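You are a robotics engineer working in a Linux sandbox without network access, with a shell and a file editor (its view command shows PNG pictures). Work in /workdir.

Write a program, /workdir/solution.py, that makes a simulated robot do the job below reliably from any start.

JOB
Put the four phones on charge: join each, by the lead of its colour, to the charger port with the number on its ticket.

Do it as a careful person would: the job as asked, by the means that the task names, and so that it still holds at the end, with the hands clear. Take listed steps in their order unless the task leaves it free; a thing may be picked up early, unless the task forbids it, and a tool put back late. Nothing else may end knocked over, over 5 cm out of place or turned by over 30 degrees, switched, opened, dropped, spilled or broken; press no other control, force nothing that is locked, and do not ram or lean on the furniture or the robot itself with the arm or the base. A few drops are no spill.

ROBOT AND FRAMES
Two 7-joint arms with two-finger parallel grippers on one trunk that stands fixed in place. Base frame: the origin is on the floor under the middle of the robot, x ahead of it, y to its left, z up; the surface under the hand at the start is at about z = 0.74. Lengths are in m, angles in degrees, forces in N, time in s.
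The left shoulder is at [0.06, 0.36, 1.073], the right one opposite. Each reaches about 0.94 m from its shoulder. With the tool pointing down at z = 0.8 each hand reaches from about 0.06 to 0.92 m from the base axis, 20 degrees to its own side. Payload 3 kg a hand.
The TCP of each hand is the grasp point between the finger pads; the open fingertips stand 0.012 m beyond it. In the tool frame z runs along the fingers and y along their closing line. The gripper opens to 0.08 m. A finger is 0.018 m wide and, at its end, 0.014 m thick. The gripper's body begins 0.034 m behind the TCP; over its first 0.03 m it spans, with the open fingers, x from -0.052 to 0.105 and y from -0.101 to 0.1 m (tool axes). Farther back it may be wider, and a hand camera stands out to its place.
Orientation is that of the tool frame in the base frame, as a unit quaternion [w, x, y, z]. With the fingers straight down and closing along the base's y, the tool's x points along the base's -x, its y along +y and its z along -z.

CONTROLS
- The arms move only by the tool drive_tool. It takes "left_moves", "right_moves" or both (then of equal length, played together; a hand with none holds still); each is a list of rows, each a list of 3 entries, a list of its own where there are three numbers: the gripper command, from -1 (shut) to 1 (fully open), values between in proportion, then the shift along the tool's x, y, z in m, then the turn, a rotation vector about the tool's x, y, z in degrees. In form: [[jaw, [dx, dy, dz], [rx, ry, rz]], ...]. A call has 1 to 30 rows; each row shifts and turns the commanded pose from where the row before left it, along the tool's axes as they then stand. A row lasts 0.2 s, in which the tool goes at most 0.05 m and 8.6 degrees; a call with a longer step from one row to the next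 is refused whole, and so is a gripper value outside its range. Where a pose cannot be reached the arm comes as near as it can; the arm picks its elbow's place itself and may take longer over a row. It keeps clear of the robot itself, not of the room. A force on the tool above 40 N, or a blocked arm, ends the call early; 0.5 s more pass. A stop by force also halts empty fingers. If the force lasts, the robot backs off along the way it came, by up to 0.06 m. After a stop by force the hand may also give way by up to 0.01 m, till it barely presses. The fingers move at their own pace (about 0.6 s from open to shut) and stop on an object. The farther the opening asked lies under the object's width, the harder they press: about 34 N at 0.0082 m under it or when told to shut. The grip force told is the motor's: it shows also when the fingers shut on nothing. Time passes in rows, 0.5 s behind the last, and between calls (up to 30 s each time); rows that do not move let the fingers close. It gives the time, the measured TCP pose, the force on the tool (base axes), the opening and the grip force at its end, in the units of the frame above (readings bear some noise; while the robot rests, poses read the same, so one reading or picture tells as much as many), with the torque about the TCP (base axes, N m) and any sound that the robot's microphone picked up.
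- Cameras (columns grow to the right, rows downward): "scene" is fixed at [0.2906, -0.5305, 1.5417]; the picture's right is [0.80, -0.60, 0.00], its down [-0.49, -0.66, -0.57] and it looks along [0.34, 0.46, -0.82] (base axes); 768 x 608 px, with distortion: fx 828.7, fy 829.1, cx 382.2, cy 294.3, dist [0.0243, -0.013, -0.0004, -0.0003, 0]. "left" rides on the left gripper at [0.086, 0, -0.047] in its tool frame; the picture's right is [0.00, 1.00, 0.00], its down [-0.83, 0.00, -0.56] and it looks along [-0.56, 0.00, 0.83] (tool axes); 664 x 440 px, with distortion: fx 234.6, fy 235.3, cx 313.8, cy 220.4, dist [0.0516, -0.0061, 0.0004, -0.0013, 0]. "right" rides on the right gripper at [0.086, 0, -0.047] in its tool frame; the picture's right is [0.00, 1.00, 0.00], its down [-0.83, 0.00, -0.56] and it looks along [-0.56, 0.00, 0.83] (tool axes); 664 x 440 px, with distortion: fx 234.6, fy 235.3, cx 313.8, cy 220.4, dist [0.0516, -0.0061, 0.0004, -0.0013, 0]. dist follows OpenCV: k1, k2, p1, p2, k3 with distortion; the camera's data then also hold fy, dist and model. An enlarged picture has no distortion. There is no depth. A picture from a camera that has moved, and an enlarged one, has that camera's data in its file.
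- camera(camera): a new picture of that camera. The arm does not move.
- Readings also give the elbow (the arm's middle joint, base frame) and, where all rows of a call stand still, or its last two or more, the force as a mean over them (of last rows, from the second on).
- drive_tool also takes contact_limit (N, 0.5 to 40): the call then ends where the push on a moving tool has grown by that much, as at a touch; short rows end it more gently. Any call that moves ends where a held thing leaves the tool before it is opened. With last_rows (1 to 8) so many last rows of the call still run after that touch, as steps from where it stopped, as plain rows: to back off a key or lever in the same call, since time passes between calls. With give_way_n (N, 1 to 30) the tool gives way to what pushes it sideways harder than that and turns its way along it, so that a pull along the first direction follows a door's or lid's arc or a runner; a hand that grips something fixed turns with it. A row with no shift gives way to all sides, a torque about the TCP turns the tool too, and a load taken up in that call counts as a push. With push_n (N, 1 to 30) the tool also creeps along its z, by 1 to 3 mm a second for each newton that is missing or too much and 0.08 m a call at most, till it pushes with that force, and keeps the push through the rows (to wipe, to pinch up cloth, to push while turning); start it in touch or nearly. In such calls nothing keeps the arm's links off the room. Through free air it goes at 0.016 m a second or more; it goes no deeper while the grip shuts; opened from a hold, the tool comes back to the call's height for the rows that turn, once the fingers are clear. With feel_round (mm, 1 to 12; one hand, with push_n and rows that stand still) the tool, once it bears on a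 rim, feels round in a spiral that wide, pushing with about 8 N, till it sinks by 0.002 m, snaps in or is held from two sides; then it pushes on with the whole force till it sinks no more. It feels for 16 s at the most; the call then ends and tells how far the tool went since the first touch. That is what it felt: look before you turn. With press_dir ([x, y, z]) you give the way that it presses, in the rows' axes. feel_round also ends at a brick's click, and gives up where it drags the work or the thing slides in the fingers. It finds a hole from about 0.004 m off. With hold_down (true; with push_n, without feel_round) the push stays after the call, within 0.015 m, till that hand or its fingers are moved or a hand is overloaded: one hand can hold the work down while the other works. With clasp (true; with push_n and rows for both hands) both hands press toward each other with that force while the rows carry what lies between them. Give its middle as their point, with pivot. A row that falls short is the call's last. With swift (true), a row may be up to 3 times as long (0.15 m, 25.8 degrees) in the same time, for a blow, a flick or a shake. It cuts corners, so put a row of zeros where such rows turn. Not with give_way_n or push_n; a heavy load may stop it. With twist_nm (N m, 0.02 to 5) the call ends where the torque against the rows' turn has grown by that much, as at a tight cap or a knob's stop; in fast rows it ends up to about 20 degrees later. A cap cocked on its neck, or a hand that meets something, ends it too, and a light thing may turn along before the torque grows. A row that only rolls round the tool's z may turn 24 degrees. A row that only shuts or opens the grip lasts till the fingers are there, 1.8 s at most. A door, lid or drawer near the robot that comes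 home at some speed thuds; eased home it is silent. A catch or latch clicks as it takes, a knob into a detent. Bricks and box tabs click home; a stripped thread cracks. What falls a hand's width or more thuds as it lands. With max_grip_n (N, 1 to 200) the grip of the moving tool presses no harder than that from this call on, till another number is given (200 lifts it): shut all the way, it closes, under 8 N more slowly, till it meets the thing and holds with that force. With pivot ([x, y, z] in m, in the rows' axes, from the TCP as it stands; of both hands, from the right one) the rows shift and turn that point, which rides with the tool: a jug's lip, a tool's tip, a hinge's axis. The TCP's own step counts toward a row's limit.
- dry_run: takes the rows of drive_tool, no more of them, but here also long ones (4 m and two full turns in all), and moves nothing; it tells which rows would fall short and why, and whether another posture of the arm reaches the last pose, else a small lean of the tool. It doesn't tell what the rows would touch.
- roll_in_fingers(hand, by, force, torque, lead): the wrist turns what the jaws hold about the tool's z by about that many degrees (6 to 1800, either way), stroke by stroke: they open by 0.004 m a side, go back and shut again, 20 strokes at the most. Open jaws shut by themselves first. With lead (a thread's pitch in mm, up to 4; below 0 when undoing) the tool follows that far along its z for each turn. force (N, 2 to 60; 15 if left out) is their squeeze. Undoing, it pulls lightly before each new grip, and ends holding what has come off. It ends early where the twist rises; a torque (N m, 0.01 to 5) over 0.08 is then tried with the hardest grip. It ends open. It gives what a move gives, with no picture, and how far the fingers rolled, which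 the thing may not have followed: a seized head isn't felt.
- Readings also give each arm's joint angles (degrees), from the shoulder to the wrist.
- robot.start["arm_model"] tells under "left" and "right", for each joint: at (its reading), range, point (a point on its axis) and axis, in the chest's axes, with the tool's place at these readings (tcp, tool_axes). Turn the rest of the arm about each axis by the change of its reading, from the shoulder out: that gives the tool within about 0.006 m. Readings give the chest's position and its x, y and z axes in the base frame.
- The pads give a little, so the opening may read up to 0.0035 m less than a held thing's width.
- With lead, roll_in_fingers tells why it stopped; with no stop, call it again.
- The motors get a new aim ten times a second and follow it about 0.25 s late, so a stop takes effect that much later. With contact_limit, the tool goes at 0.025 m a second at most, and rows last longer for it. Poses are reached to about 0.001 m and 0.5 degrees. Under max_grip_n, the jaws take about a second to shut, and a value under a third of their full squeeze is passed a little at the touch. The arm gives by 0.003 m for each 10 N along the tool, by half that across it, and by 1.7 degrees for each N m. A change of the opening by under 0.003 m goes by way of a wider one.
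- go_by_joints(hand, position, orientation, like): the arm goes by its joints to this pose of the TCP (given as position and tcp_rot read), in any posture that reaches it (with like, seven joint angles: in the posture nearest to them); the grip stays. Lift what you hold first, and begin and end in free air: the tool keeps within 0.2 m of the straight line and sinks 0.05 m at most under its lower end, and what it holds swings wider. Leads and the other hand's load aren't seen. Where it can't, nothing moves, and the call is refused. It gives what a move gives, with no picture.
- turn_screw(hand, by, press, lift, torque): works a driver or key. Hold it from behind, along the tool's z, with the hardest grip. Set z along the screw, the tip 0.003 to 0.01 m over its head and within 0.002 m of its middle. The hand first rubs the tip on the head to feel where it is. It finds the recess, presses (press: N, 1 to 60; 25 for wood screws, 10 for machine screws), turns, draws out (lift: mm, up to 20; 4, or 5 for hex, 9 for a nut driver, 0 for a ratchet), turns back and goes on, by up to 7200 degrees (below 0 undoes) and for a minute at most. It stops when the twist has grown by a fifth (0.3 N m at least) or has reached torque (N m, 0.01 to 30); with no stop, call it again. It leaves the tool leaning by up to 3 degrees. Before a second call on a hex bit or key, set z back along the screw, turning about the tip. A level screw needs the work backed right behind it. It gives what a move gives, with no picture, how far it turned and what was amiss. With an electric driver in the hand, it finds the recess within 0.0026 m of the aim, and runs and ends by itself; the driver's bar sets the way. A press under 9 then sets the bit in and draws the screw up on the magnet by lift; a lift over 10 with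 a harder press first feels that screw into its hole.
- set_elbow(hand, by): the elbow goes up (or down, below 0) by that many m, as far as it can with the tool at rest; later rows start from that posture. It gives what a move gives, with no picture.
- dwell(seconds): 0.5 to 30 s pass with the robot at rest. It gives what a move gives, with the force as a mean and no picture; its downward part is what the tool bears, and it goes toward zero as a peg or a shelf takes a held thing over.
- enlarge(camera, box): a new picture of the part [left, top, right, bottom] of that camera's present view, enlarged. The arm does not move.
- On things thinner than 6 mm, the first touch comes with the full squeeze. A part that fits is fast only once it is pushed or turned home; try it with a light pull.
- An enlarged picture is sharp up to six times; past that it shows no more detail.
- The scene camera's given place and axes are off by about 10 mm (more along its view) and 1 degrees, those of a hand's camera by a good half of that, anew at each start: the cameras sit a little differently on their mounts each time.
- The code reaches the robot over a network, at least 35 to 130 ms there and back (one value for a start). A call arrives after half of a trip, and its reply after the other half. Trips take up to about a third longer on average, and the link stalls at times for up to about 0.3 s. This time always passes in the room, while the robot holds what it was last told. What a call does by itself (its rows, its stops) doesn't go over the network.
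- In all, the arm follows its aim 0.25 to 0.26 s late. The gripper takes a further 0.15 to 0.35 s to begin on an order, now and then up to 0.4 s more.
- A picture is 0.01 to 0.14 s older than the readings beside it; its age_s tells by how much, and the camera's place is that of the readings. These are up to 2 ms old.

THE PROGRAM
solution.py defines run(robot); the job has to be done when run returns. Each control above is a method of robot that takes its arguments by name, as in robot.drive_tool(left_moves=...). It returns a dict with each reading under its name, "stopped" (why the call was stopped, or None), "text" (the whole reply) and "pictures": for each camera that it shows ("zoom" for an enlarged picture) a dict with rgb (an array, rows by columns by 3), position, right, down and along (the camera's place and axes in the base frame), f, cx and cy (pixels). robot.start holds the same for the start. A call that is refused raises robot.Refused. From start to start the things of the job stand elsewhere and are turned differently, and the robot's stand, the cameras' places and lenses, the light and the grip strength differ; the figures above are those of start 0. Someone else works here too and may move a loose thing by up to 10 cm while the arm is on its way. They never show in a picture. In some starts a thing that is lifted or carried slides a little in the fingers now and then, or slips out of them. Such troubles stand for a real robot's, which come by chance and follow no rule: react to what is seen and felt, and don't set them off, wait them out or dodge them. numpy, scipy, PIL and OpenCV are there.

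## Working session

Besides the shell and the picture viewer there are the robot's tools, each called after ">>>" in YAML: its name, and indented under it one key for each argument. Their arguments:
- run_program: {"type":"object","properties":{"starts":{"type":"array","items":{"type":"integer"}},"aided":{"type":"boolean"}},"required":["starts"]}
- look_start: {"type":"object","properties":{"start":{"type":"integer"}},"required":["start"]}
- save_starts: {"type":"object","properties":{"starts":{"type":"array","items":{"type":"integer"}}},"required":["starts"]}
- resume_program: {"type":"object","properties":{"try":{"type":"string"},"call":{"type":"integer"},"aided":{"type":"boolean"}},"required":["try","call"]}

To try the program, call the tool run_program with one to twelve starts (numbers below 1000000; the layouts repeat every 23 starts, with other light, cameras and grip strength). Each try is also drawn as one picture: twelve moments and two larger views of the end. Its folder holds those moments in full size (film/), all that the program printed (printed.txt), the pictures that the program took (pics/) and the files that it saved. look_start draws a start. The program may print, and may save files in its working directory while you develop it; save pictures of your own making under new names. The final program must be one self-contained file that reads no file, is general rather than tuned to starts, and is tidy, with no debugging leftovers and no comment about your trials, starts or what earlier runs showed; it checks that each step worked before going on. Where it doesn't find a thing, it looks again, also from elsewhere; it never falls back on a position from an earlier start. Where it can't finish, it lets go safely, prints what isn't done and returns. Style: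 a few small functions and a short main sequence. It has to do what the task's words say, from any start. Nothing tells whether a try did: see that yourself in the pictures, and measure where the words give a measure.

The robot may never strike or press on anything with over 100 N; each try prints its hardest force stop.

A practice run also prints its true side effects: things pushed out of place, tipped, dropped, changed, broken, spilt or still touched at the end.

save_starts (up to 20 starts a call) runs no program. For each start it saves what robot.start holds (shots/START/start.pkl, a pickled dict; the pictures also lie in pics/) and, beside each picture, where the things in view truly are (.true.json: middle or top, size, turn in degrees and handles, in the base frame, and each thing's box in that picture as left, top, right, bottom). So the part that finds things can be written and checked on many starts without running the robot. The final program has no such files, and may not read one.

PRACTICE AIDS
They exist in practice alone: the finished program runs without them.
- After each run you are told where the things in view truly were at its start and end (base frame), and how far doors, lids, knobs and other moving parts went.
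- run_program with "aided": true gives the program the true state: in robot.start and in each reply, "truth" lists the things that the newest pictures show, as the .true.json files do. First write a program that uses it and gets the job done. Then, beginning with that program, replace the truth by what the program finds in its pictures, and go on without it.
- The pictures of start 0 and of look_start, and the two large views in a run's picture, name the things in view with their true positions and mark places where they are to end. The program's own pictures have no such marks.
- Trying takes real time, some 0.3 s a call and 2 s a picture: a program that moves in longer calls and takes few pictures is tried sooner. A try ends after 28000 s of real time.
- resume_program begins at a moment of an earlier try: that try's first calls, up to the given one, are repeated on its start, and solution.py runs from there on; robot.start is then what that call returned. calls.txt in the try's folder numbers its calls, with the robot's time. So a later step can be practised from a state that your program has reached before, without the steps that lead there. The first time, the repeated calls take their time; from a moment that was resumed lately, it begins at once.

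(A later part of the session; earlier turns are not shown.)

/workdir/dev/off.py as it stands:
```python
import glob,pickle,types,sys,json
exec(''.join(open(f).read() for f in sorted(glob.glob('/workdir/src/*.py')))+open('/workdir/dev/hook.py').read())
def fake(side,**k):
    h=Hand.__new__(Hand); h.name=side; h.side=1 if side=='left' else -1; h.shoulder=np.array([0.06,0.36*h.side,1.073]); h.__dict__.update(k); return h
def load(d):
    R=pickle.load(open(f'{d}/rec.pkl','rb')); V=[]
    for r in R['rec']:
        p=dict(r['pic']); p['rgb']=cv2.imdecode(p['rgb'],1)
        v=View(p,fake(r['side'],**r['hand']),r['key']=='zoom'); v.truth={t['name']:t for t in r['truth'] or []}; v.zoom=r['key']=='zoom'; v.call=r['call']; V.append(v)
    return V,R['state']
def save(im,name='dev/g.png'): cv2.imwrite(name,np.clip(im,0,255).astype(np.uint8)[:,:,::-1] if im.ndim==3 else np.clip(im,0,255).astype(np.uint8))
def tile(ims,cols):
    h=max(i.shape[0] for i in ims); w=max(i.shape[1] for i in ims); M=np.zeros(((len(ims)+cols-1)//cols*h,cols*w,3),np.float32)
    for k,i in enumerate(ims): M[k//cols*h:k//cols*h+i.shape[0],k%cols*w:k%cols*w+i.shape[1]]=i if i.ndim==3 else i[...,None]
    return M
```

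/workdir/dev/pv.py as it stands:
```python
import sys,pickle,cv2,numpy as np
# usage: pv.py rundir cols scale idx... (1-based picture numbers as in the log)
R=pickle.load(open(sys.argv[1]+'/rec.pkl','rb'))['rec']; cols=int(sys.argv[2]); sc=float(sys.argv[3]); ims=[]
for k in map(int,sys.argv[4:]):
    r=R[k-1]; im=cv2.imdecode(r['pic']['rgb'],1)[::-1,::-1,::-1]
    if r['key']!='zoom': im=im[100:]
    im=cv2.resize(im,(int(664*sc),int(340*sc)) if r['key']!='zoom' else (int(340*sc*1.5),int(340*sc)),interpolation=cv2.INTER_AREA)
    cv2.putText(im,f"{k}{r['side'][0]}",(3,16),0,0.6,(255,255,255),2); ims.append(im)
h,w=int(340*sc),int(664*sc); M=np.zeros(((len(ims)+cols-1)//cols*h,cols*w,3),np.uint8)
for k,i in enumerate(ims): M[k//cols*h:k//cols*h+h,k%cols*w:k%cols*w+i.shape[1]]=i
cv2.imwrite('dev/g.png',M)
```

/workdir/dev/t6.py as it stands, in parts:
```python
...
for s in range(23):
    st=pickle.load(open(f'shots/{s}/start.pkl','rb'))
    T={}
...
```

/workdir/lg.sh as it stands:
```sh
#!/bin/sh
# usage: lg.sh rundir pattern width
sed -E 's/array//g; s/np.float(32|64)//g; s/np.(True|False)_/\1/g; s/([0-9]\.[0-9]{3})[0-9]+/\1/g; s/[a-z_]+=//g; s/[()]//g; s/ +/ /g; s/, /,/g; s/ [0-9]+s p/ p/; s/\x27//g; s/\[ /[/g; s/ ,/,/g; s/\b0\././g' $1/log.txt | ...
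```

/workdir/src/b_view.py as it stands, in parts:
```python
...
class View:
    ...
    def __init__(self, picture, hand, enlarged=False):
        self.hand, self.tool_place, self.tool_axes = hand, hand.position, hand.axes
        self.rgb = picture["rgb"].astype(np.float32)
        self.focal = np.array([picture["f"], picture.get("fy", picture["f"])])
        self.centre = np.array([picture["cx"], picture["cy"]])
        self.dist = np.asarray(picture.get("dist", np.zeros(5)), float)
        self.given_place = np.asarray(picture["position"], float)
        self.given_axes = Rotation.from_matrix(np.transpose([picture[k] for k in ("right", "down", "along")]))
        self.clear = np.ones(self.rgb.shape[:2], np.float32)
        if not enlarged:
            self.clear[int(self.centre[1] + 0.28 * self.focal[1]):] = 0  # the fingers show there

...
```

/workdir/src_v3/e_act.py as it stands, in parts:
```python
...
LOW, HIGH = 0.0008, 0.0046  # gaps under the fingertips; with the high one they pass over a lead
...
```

View /workdir/dev/g2.png

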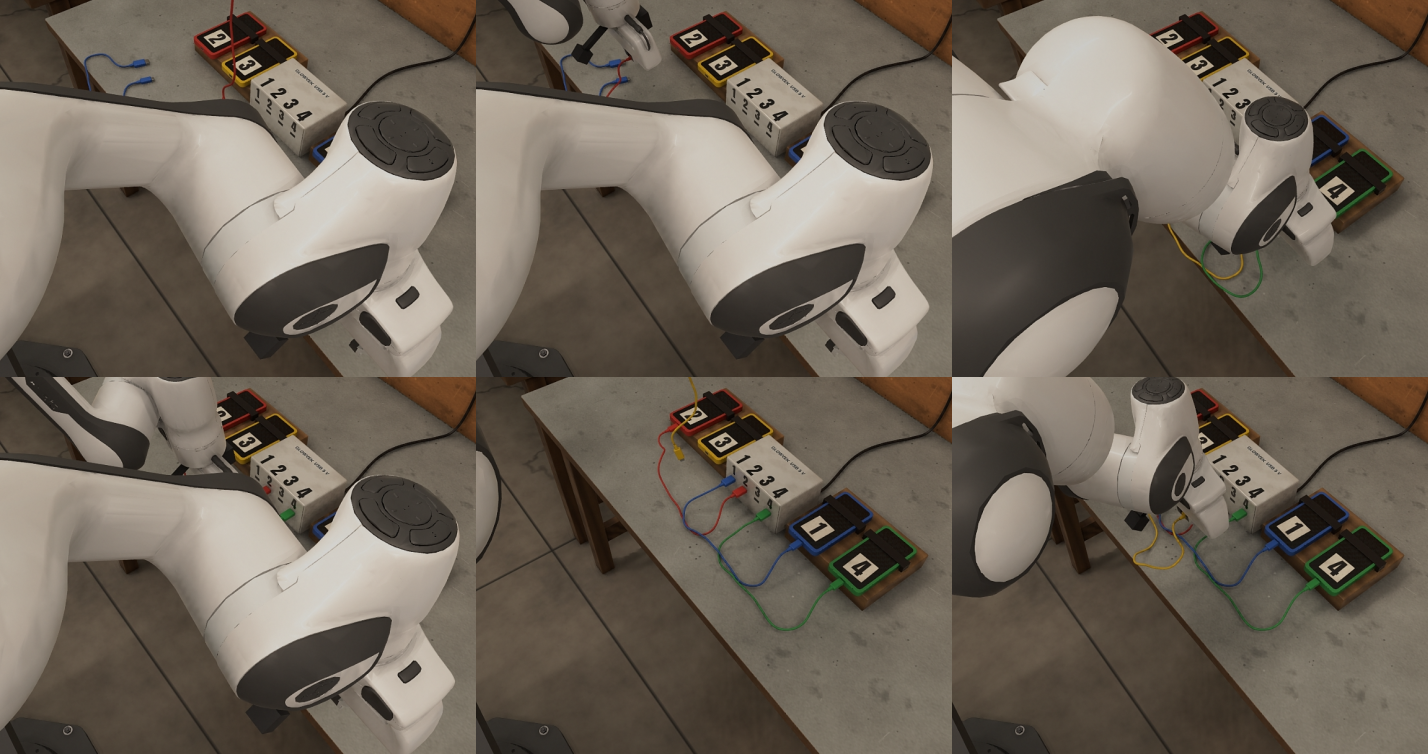

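View /workdir/dev/g.png

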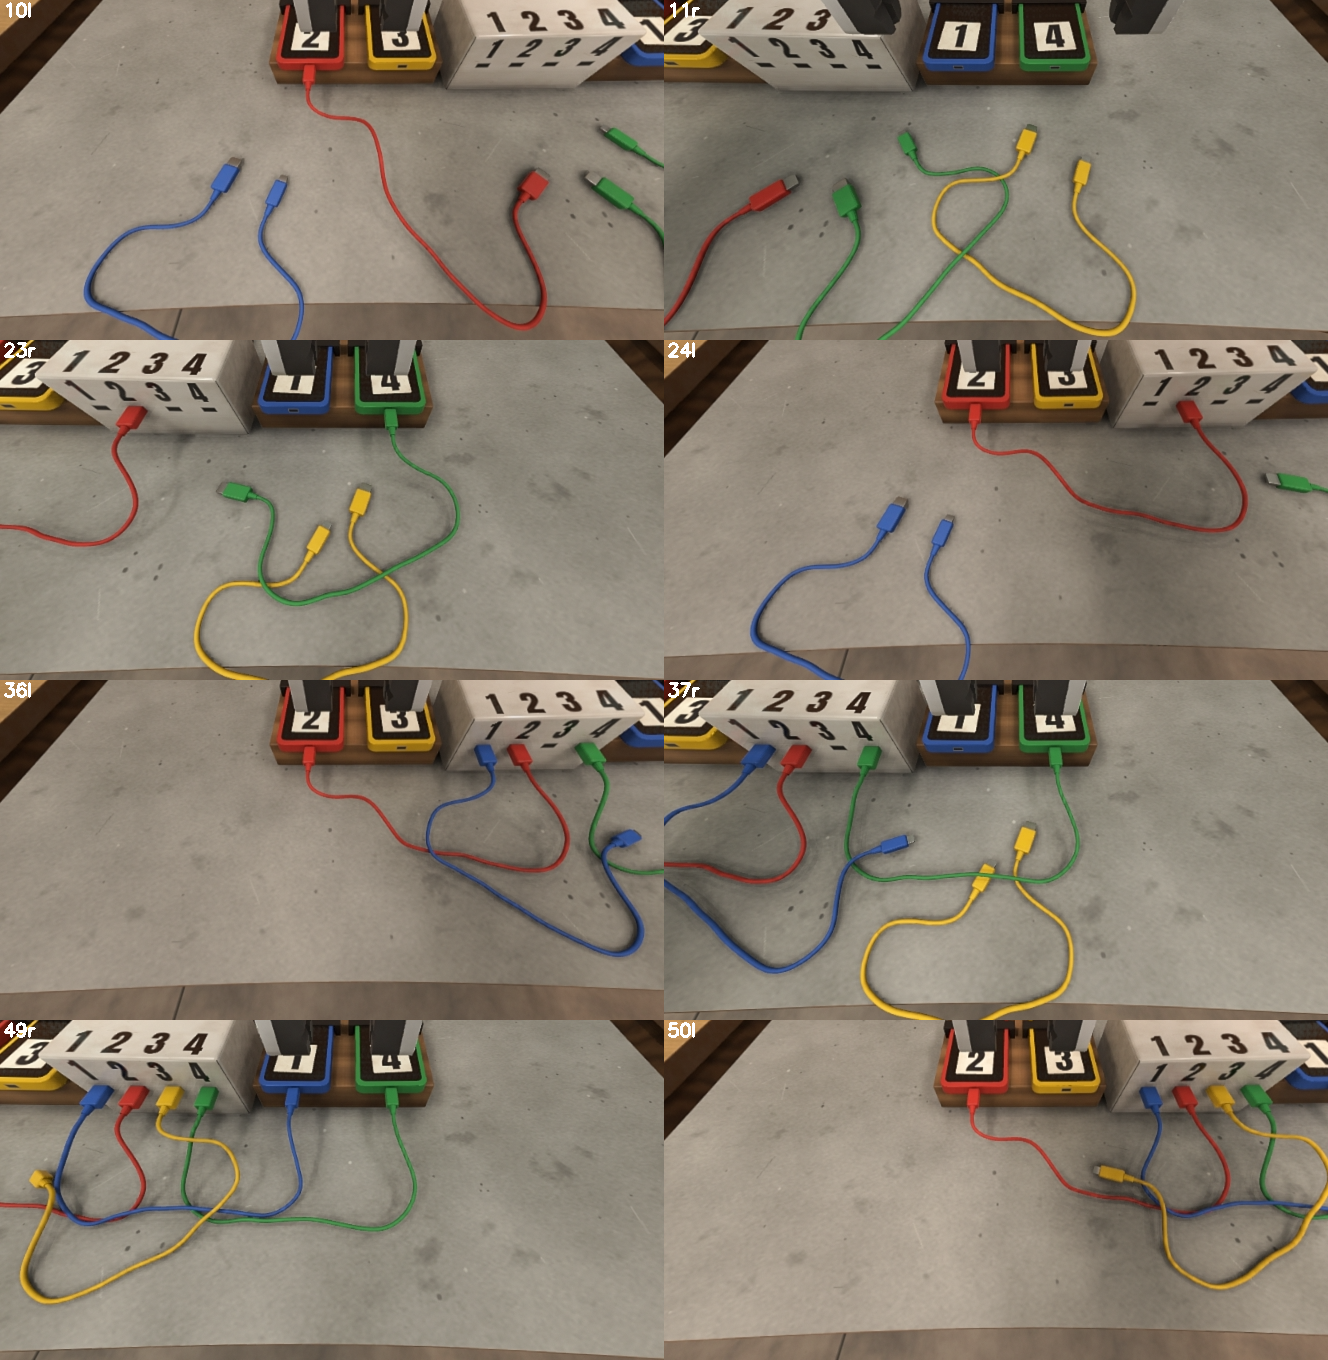

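```bash
cd /workdir && python dev/pv.py runs/016_start1 2 1.0 14 15 23 24 25 26 40 41; grep -n "" runs/016_start1/trace.txt | awk -F: '{print $2}' | awk '$1>=148 && $1<=165' | cut -c1-200; ./lg.sh runs/016_start1 "." 200 | sed -n '/p24\]/,/p28\]/p'
```

```text
149 left n30 jaw -1.00 d [285.7  60.7 177.7] lim None -> [0.569, -0.1003, 0.9634] F [0.6, 0.1, 0.4] w 0.0153 J [ 57  24 -15 111  -9  27  34] 
150 left n15 jaw -1.00 d [-25.9  72.1 140.9] lim None -> [0.6491, -0.0339, 0.8304] F [-0.8, 0.0, 0.1] w 0.0153 J [ 45  43 -11  96   3  34  34] 
152 left n5 jaw -1.00 d [-0.8 -1.9  9.7] lim None -> [0.6497, -0.0361, 0.8213] F [0.3, -0.2, -0.6] w 0.015 J [33 57 -2 64 12 75 27] 
155 left n4 jaw -1.00 d [-72.1  -0.7 -24.8] lim None -> [0.7261, -0.0366, 0.8349] F [0.0, 0.6, -0.1] w 0.015 J [36 56 -8 68  6 52 29] 
156 left n3 jaw -1.00 d [ 0.2  0.7 36.2] lim None -> [0.7285, -0.0359, 0.7973] F [0.8, -0.1, -0.2] w 0.015 J [36 61 -8 66  6 50 29] 
157 left n1 jaw -1.00 d [-0.3 -0.1 -1.1] lim None -> [0.7284, -0.0361, 0.7985] F [0.3, -0.5, -0.3] w 0.015 J [36 61 -8 66  6 50 29] 
158 left n12 jaw -1.00 d [-22.9  -0.1   1.9] lim 18 -> [0.7431, -0.0365, 0.7986] F [-0.9, 1.0, -1.1] w 0.015 J [35 65 -8 58  6 54 29] stopped in row 11 (left hand)
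159 left n1 jaw -0.45 d [0 0 0] lim None -> [0.7429, -0.0365, 0.798] F [0.9, 0.6, -0.1] w 0.0219 J [35 64 -8 59  5 53 29] 
160 left n4 jaw -0.45 d [ -4.    0.2 -47.2] lim None -> [0.7429, -0.0362, 0.8455] F [-0.4, -0.4, -0.2] w 0.0219 J [35 60 -8 60  5 57 28] 
161 left n5 jaw -0.45 d [ 81.6 146.2 -86.6] lim None -> [0.6607, 0.1106, 0.9293] F [0.2, -0.7, 0.6] w 0.0219 J [ 30  28  -8 101   6  54  18] 
164 right n6 jaw -0.82 d [-160.7  139.3   67.4] lim None -> [0.6576, -0.2909, 0.9297] F [-0.1, -0.7, 0.0] w 0.008 J [ 12  20  -6 113   3  50   5] 
[103 p24] == green,wide [.676,-.176,.744],67.0,90,[.74,.748]
[107 p25] close Pluggreen,wide,[.675,-.175,.743 ],66.0,.111,False [.11,.43] TRUE,[.5,-.1,.966],1.0,90,[.74,.748]
[107 p25] grasp 12,66.000,10,-7,.003
[113 p25] down [-.216 .858 .378 ] [-.3 -1.1 1. ] True
[114 p25] gripped .015 [.3 .7 1.1]
[118 p26] hold [-2.717 13.848 10.109] from [-2.703 13.946 10. ] .000 TRUE,[-2.097,.299,12.969],63,-2.0
[119 p26] TROUBLE Troublethe plug slipped out of the fingers
[120 p26] STOPPED stopped in row 3 right hand: the held thing left the tool; the commanded pose is now the measured one
[120 p26] TROUBLE in retreat the right arm did not get where it was sent stopped in row 3 right hand: the held thing left the tool; the commanded pose is now the measured one
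[129 p28] == blue,wide [.672,.157,.744],46.0,90,[.74,.748]
```

View /workdir/dev/g.png

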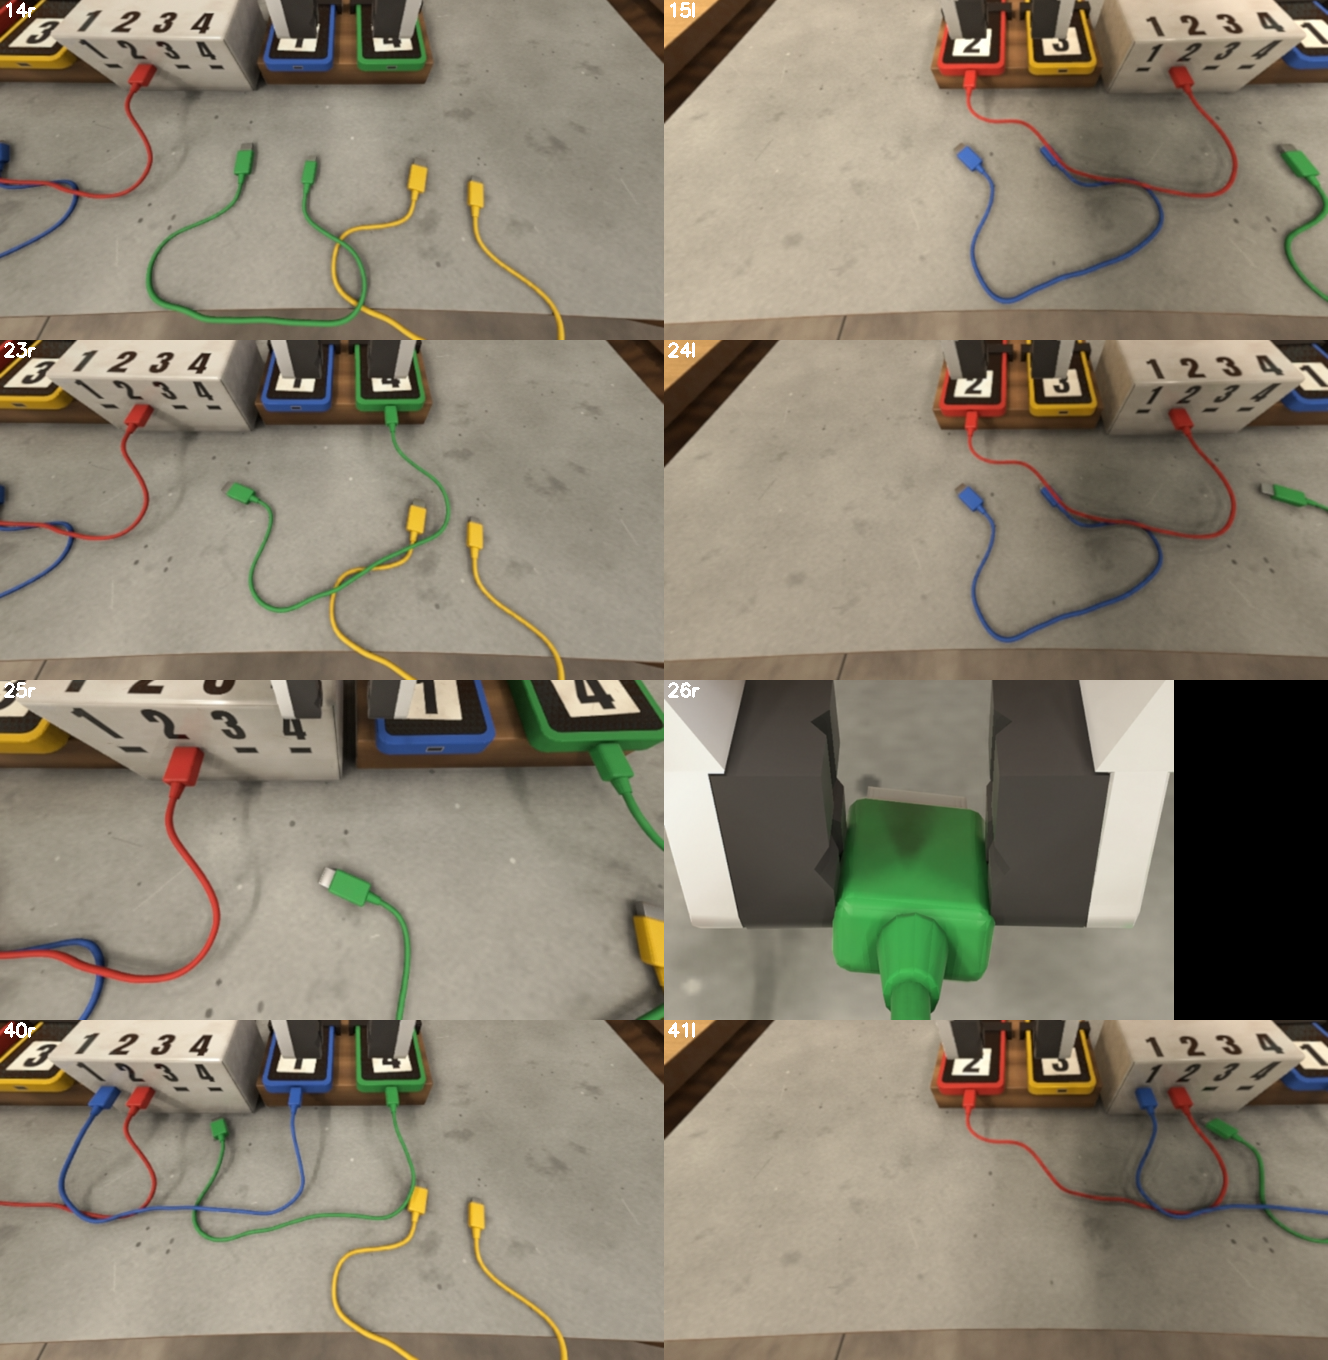

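```bash
cd /workdir && grep -l "" runs/*/log.txt | wc -l; grep -E "slipped|left the tool" runs/*/log.txt | cut -c1-170; grep -c "push" runs/01[2-6]*/log.txt; python dev/t6.py | cut -c1-200; python dev/pv.py runs/016_start1 2 1.0 42 49; grep -A12 "^2[67][0-9] " runs/016_start1/trace.txt | awk '$1>=262 && $1<=280' | sort -u | cut -c1-150
```

```text
24
runs/012_start2/log.txt:[711 968s p147] STOPPED stopped in row 3 (right hand): the held thing left the tool; the commanded pose is now the measured one
runs/012_start2/log.txt:[711 968s p147] TROUBLE the right arm did not get where it was sent (stopped in row 3 (right hand): the held thing left the tool; the commanded po
runs/016_start1/log.txt:[119 183s p26] TROUBLE Trouble('the plug slipped out of the fingers')
runs/016_start1/log.txt:[120 184s p26] STOPPED stopped in row 3 (right hand): the held thing left the tool; the commanded pose is now the measured one
runs/016_start1/log.txt:[120 184s p26] TROUBLE in retreat the right arm did not get where it was sent (stopped in row 3 (right hand): the held thing left the tool; the co
runs/012_start0/log.txt:7
runs/012_start1/log.txt:6
runs/012_start2/log.txt:7
runs/013_start0/log.txt:8
runs/014_start0/log.txt:9
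runs/014_start1/log.txt:9
runs/014_start2/log.txt:8
runs/014_start7/log.txt:9
runs/015_start0/log.txt:8
runs/015_start1/log.txt:8
runs/015_start10/log.txt:8
runs/015_start20/log.txt:7
runs/015_start3/log.txt:10
runs/015_start5/log.txt:8
runs/016_start0/log.txt:7
runs/016_start1/log.txt:7
 0 x=0.77 c=-0.04  B -112, 328,-17 -130, 275,-17 R  -61, 152,-36  -94, 106,-36 G -128, -48, 37  -72, -90, 34 Y  -69,-217,-21 -103,-271,-23
 1 x=0.76 c=-0.09  B  -92, 252,  7  -86, 196,  7 R  -63, 109,  3  -61,  53,  3 G  -94, -90,  4 -106,-160, -5 Y -111,-270,-17 -128,-324,-16
 2 x=0.77 c=-0.04  B  -41, 340, 12  -30, 285, 12 R  -60, 104,-10  -70,  49,-10 G  -79, -29, 22  -59, -81, 22 Y   43,-344,-23   21,-395,-23
 3 x=0.77 c=-0.04  B  -43, 319, -9  -52, 264, -9 R  -75,  59,-36 -108,  14,-36 G  -71, -62, 18  -54,-115, 18 Y   -1,-354, 31   28,-401, 31
 4 x=0.76 c=-0.03  B    9, 331,-24  -14, 280,-24 R  -97, 167, 18  -71, 114, 19 G -101, -40,-38 -139, -88,-37 Y  -10,-303, 35   22,-349, 35
 5 x=0.77 c=-0.04  B   42, 383,-33   12, 336,-33 R  -88,  71,-15 -103,  17,-15 G  -59, -41,-18  -76, -94,-18 Y  -30,-222, 13  -18,-277, 13
 6 x=0.76 c=-0.10  B  -47, 345,-15  -62, 291,-15 R -127,  89, 24 -103,  38, 24 G  -48, -53,-31  -76,-102,-31 Y  -33,-183,-37  -67,-227,-37
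 7 x=0.76 c=-0.04  B -118, 271,  7 -111, 216,  7 R  -52,  54,  9  -43,   0,  9 G  -69, -49,-30 -100, -97,-31 Y  -16,-180,  5  -12,-236,  5
 8 x=0.75 c=-0.04  B  -57, 299, 20  -38, 247, 20 R  -71,  74, 19  -53,  21, 19 G -136, -88, 35 -103,-134, 35 Y   73,-325, -3   70,-381, -3
 9 x=0.77 c=-0.09  B -104, 373, 17 -113, 305, 11 R  -50, 162,-37  -84, 121,-36 G  -46, -92,  4  -42,-148,  4 Y  -78,-213,-22 -105,-260,-28
10 x=0.76 c=-0.04  B -146, 277, 30 -118, 234, 28 R  -89, 112,-29 -117,  63,-29 G  -16,-144,  5  -12,-200,  5 Y  -71,-249,-18 -101,-294,-19
11 x=0.76 c=-0.04  B  -89, 277,  3  -86, 222,  2 R  -90, 166, 32  -61, 119, 32 G  -90, -76,-23 -112,-128,-23 Y  -85,-308, 37  -53,-353, 37
12 x=0.77 c=-0.04  B  -72, 262,  0  -75, 194,  2 R -123,  77,-38 -159,  33,-38 G -124, -36, 26  -99, -86, 26 Y   63,-363,-13   51,-418,-13
13 x=0.78 c=-0.04  B  -72, 248,  6  -67, 193,  6 R  -77, 143, 37  -45,  98, 37 G  -77,  18,  3  -74, -37,  3 Y -130,-222, -2 -132,-278, -2
14 x=0.77 c=-0.09  B  -68, 403, -3  -71, 347, -3 R  -50, 178,  7  -43, 123,  7 G  -77,  30, 14  -64, -23, 15 Y   85,-340,-16   69,-394,-16
15 x=0.77 c=-0.10  B  -48, 319,-28  -74, 270,-28 R  -75, 129,-17  -92,  76,-17 G  -59,-120,  3  -57,-176,  3 Y  -17,-322,  6  -11,-378,  6
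16 x=0.76 c=-0.02  B  -60, 293,  4  -56, 237,  4 R -117,  89, 21  -94,  41, 23 G  -45, -72,-30  -74,-120,-31 Y  -49,-324,-36  -81,-371,-36
17 x=0.76 c=-0.09  B  -31, 298,-24  -55, 247,-24 R  -76, 167, 17  -61, 114, 16 G  -82, -28, -9  -92, -84, -9 Y  -78,-332,-14  -91,-386,-14
18 x=0.76 c=-0.04  B   28, 393,  8   35, 338,  8 R  -67, 188, 18  -50, 134, 18 G  -98, -34,  2  -97, -90,  2 Y -137,-235,  9 -128,-291,  9
19 x=0.77 c=-0.14  B -154, 368, 38 -120, 324, 38 R -102, 122, 17  -86,  68, 17 G  -62,-110,-34  -92,-156,-34 Y  -42,-248,-32  -71,-296,-32
20 x=0.77 c=-0.05  B -169, 322, 33 -139, 275, 33 R  -35, 157, 32  -11, 110, 33 G  -49,  64,  8  -41,   8,  8 Y   17,-344,-28   -9,-392,-28
21 x=0.75 c=-0.04  B  -56, 333,-14  -71, 279,-15 R  -33, 217, -1  -34, 162, -1 G  -45,-149, 15  -31,-203, 15 Y -148,-264, 24 -124,-316, 25
22 x=0.77 c=+0.06  B -132, 288, 39  -96, 245, 39 R  -77,  58, 31  -51,  10, 30 G  -44, -77, -6  -52,-132, -8 Y  -91,-310,-26 -117,-361,-26
```

View /workdir/dev/g.png

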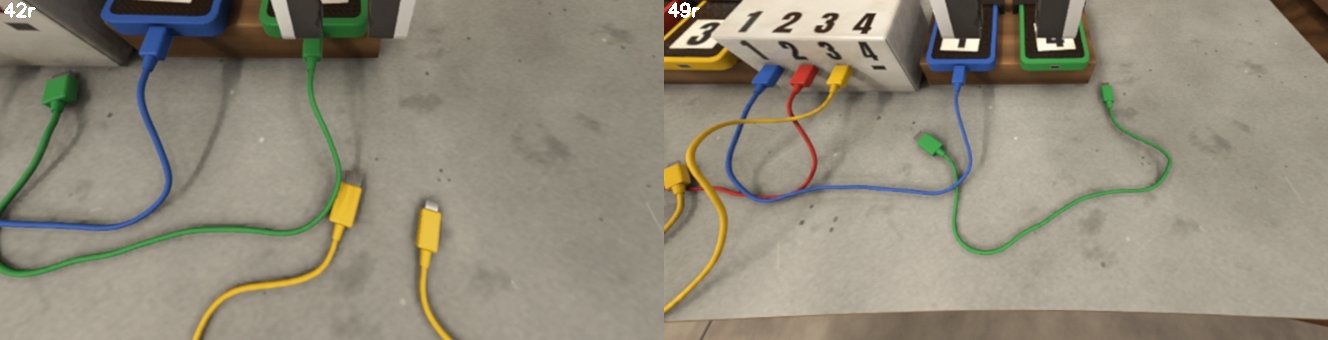

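```bash
cd /workdir && cat dev/off.py; ls shots | tr '\n' ' '; python - <<'E'
import pickle,cv2,numpy as np
ims=[]
for s in (0,1,14,19,22,12):
    S=pickle.load(open(f'shots/{s}/start.pkl','rb'))
    xs=np.arange(1.15,0.4,-0.003); ys=np.arange(1.0,-1.0,-0.003)
    P=np.stack([*np.meshgrid(xs,ys,indexing='ij'),np.full((len(xs),len(ys)),0.74)],-1)
    out=np.zeros(P.shape,np.uint8)
    for k in ('scene','left','right'):
        p=S['pictures'][k]; A=np.array([p['right'],p['down'],p['along']]); L=(P-p['position'])@A.T
        x,y=L[...,0]/L[...,2],L[...,1]/L[...,2]; r2=x*x+y*y; d=p['dist']; g=1+d[0]*r2+d[1]*r2*r2
        u,v=x*g*p['f']+p['cx'],y*g*p['fy']+p['cy']; h,w=p['rgb'].shape[:2]
        ok=(L[...,2]>0)&(u>0)&(u<w-1)&(v>0)&(v<(h-1 if k=='scene' else 290))&(r2<3.5)
        if k=='left': ok&=P[...,1]>0
        if k=='right': ok&=P[...,1]<0
        im=cv2.remap(p['rgb'],u.astype(np.float32),v.astype(np.float32),1); out[ok]=im[ok]
    for y in np.arange(-0.8,0.81,0.2):
        c=int((1-y)/0.003); cv2.line(out,(c,0),(c,10),(255,255,255)); cv2.putText(out,f'{y:.1f}',(c-12,22),0,0.35,(255,255,255))
    ims.append(out[:,:,::-1])
cv2.imwrite('dev/g.png',np.vstack([np.hstack(ims[i:i+2]) for i in (0,2,4)]))
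E
```

```text
import glob,pickle,types,sys,json
exec(''.join(open(f).read() for f in sorted(glob.glob('/workdir/src/*.py')))+open('/workdir/dev/hook.py').read())
def fake(side,**k):
    h=Hand.__new__(Hand); h.name=side; h.side=1 if side=='left' else -1; h.shoulder=np.array([0.06,0.36*h.side,1.073]); h.__dict__.update(k); return h
def load(d):
    R=pickle.load(open(f'{d}/rec.pkl','rb')); V=[]
    for r in R['rec']:
        p=dict(r['pic']); p['rgb']=cv2.imdecode(p['rgb'],1)
        v=View(p,fake(r['side'],**r['hand']),r['key']=='zoom'); v.truth={t['name']:t for t in r['truth'] or []}; v.zoom=r['key']=='zoom'; v.call=r['call']; V.append(v)
    return V,R['state']
def save(im,name='dev/g.png'): cv2.imwrite(name,np.clip(im,0,255).astype(np.uint8)[:,:,::-1] if im.ndim==3 else np.clip(im,0,255).astype(np.uint8))
def tile(ims,cols):
    h=max(i.shape[0] for i in ims); w=max(i.shape[1] for i in ims); M=np.zeros(((len(ims)+cols-1)//cols*h,cols*w,3),np.float32)
    for k,i in enumerate(ims): M[k//cols*h:k//cols*h+i.shape[0],k%cols*w:k%cols*w+i.shape[1]]=i if i.ndim==3 else i[...,None]
    return M
0 1 10 11 12 13 14 15 16 17 18 19 2 20 21 22 3 4 5 6 7 8 9 
```

View /workdir/dev/g.png

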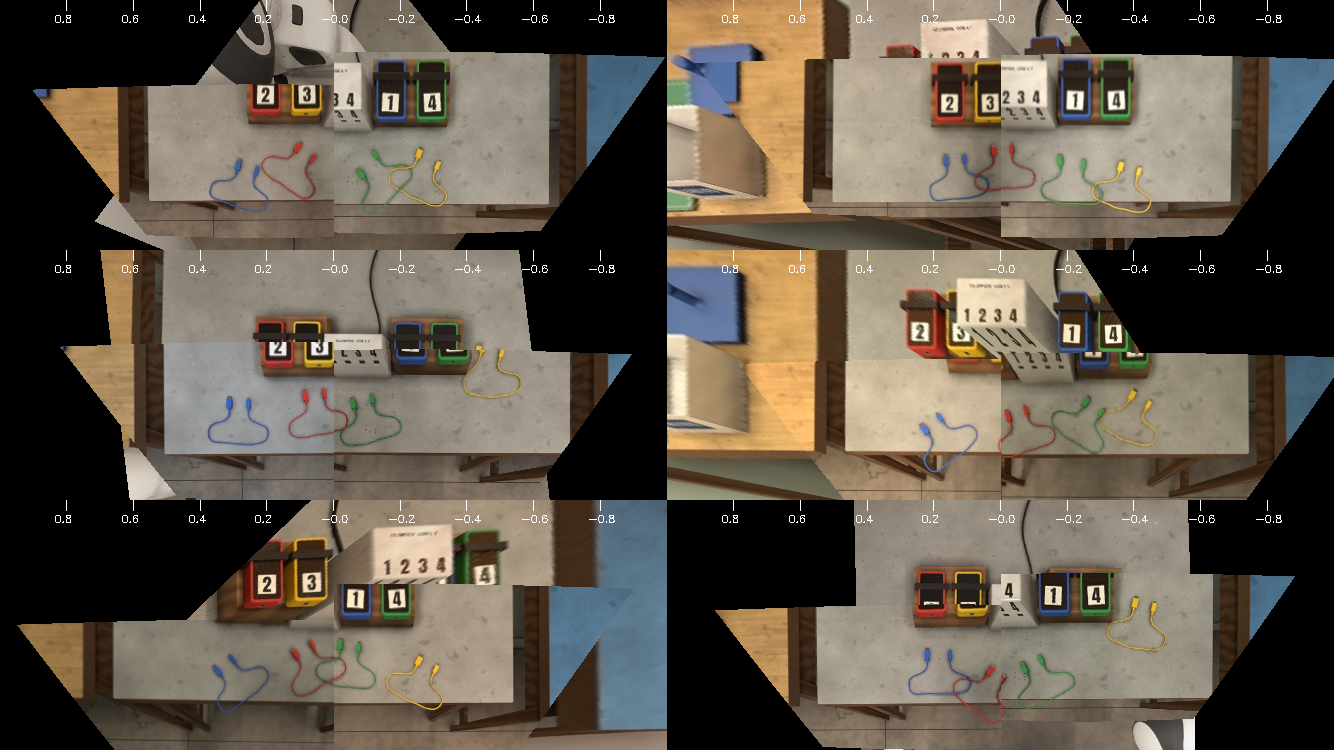

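```bash
cd /workdir
for r in 016_start0 016_start1 015_start10 015_start3; do echo $r; for h in left right; do grep " $h " runs/$r/trace.txt | grep -E "\-> \[0\.(49|50)[0-9]*, -?0\.4[23]" | sed -E 's/.*J //' | awk 'NR%3==1' | head -12 | tr -d '\n' | sed 's/  */ /g' | cut -c1-400; echo; done; done; for r in runs/015_*; do ./lg.sh $r "seated\?" 140 | cut -d' ' -f4-9,11-12 | head -9; done | awk '{print}' | cut -c1-110 | head -50
```

```text
016_start0
[-11 -12 2 143 1 49 -10] [-20 -12 11 144 4 48 -12] 

[ -4 -12 -5 144 -1 48 -8] [ 2 -12 -11 143 -3 49 -6] 

016_start1
[ 0 -12 -9 143 -2 49 -8] [ -2 -12 -7 143 -2 49 -8] [ 8 -13 -17 144 -5 48 -6] 

[ -4 -12 -5 143 -1 49 -8] [ 5 -12 -14 143 -4 50 -6] 

015_start10
7 left n7 jaw 1.00 d [ 97.6 258.9 -15. ] lim None -> [0.4994, 0.4297, 1.0002] F [0.5, -0.8, 0.6] w 0.0799 142 left n1 jaw -0.54 d [0.2 2.4 0. ] lim None -> [0.5008, 0.4301, 1.0002] F [-0.4, 0.0, -1.1] w 0.019 166 left n8 jaw -0.54 d [160.6 268.1 -65.4] lim None -> [0.4998, 0.4273, 1.0003] F [0.1, -0.3, 0.3] w 0.019 187 left n1 jaw -0.54 d [-0.5 2.2 0.6] lim None -> [0.4992, 0.4299, 0.9994] F [0.1,

8 right n7 jaw 1.00 d [ 99.4 -260.8 -15.2] lim None -> [0.5003, -0.4294, 0.9998] F [-0.3, -0.3, 0.3] w 0.0801 86 right n7 jaw 1.00 d [ 160.5 -187.5 -65.1] lim None -> [0.5008, -0.4287, 0.9985] F [-0.9, 0.4, -0.6] w 0.0801 158 right n14 jaw -0.43 d [ -23.8 -526. -150.9] lim None -> [0.5001, -0.4303, 1.0] F [0.6, 0.3, 0.3] w 0.0227 196 right n12 jaw -0.43 d [ 199. -405.8 -105.8] lim None -> [0.5016,

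015_start3
7 left n7 jaw 1.00 d [ 99. 259.5 -13.6] lim None -> [0.4993, 0.4325, 0.9981] F [-0.3, -0.1, -0.2] w 0.08 166 left n9 jaw -0.52 d [161.9 270. -65.5] lim None -> [0.5001, 0.4322, 1.0026] F [0.1, 0.1, 0.0] w 0.0197 254 left n9 jaw -0.52 d [161.1 270.6 -67.4] lim None -> [0.503, 0.4323, 1.003] F [0.0, -0.1, -0.1] w 0.0197 292 left n1 jaw -0.52 d [-0.5 -1.1 -0. ] lim None -> [0.4985, 0.429, 1.0] F [-0.

58 right n10 jaw 1.00 d [ 30.2 -373.8 -99.4] lim None -> [0.5019, -0.4318, 0.9994] F [-0.9, -0.3, 0.1] w 0.0802 111 right n7 jaw 1.00 d [ 157.7 -187. -62.5] lim None -> [0.5017, -0.4268, 0.9983] F [0.4, -0.6, 1.3] w 0.0802 372 right n7 jaw -0.54 d [ 160.3 -189.3 -65.8] lim None -> [0.502, -0.4251, 0.9999] F [0.0, 0.1, 0.2] w 0.0185 395 right n1 jaw -0.54 d [-1.2 -2.9 -3.6] lim None -> [0.5014, -0.

green,narrow .8 .000 .013 .163 TRUE,[-1.230,.195,.300],.0,90,[.782,.79]
blue,narrow .8 .000 .013 .185 TRUE,[-1.279,.286,.275],.0,90,[.782,.79]
green,wide .399 .400 .013 .091 TRUE,[.311,-.019,.165],.0,89,[.782,.791]
yellow,wide .799 .400 .013 .099 TRUE,[-.122,-.010,.121],.0,89,[.782,.791]
red,wide .400 -.399 .013 .087 TRUE,[.223,-.199,.127],.0,91,[.781,.79]
blue,wide 9.159e-05 -.4 -1.487 .096 TRUE,[.269,-.065,-.569],1.5,91,[.781,.79]
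yellow,narrow .4 9.159e-05 -1.487 .246 TRUE,[-1.020,.485,-.672],1.5,90,[.782,.79]
red,narrow .400 -.399 .013 .182 TRUE,[-.910,.819,-.852],.0,89,[.782,.791]
red,wide -.000 .4 .063 .089 TRUE,[.362,-.777,1.065],.0,90,[.782,.79]
red,narrow 4.805 -4.795 -109.4 .695 TRUE,[-10.360,-180.308,-31.546],-176.5,44,[.737,.774]
green,narrow 4.8 .000 178.5 .740 TRUE,[-172.297,110.058,-41.302],151.5,92,[.74,.749]
green,wide .4 5.205e-05 .007 .087 TRUE,[-.103,.018,.767],.0,90,[.781,.791]
yellow,wide .4 5.205e-05 .007 .096 TRUE,[-.137,.041,.716
red,wide .799 .400 .007 .082 TRUE,[-.635,-.423,.786],.0,90,[.782,.791]
red,narrow .8 .000 .007 .199 TRUE,[-1.309,-.164,-.896],.0,90,[.782,.79]
green,narrow .8 -.000 -.057 .175 TRUE,[-1.782,-.088,.021],.0,90,[.782,.79]
blue,narrow .8 -.000 -.057 .194 TRUE,[-1.943,-.073,.187],.0,89,[.782,.79]
green,wide .4 -.000 -.057 .098 TRUE,[-.388,.047,.181],1.0,90,[.781,.791]
yellow,wide .400 .799 -.057 .106 TRUE,[-.355,-.717,.129],.0,90,[.782,.791]
red,wide .399 -.400 -.057 .091 TRUE,[-.328,-.510,.137],-180.0,91,[.781,.79]
blue,wide -.000 -.4 -.057 .1 TRUE,[.15,-.280,-.235],.0,91,[.781,.79]
yellow,narrow -.000 -.4 -.057 .236 TRUE,[-.796,-.267,-.260],.0,90,[.782,.79]
red,narrow .4 -.000 -.057 .197 TRUE,[-.891,-.572,-1.534],.0,92,[.781,.79]
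```

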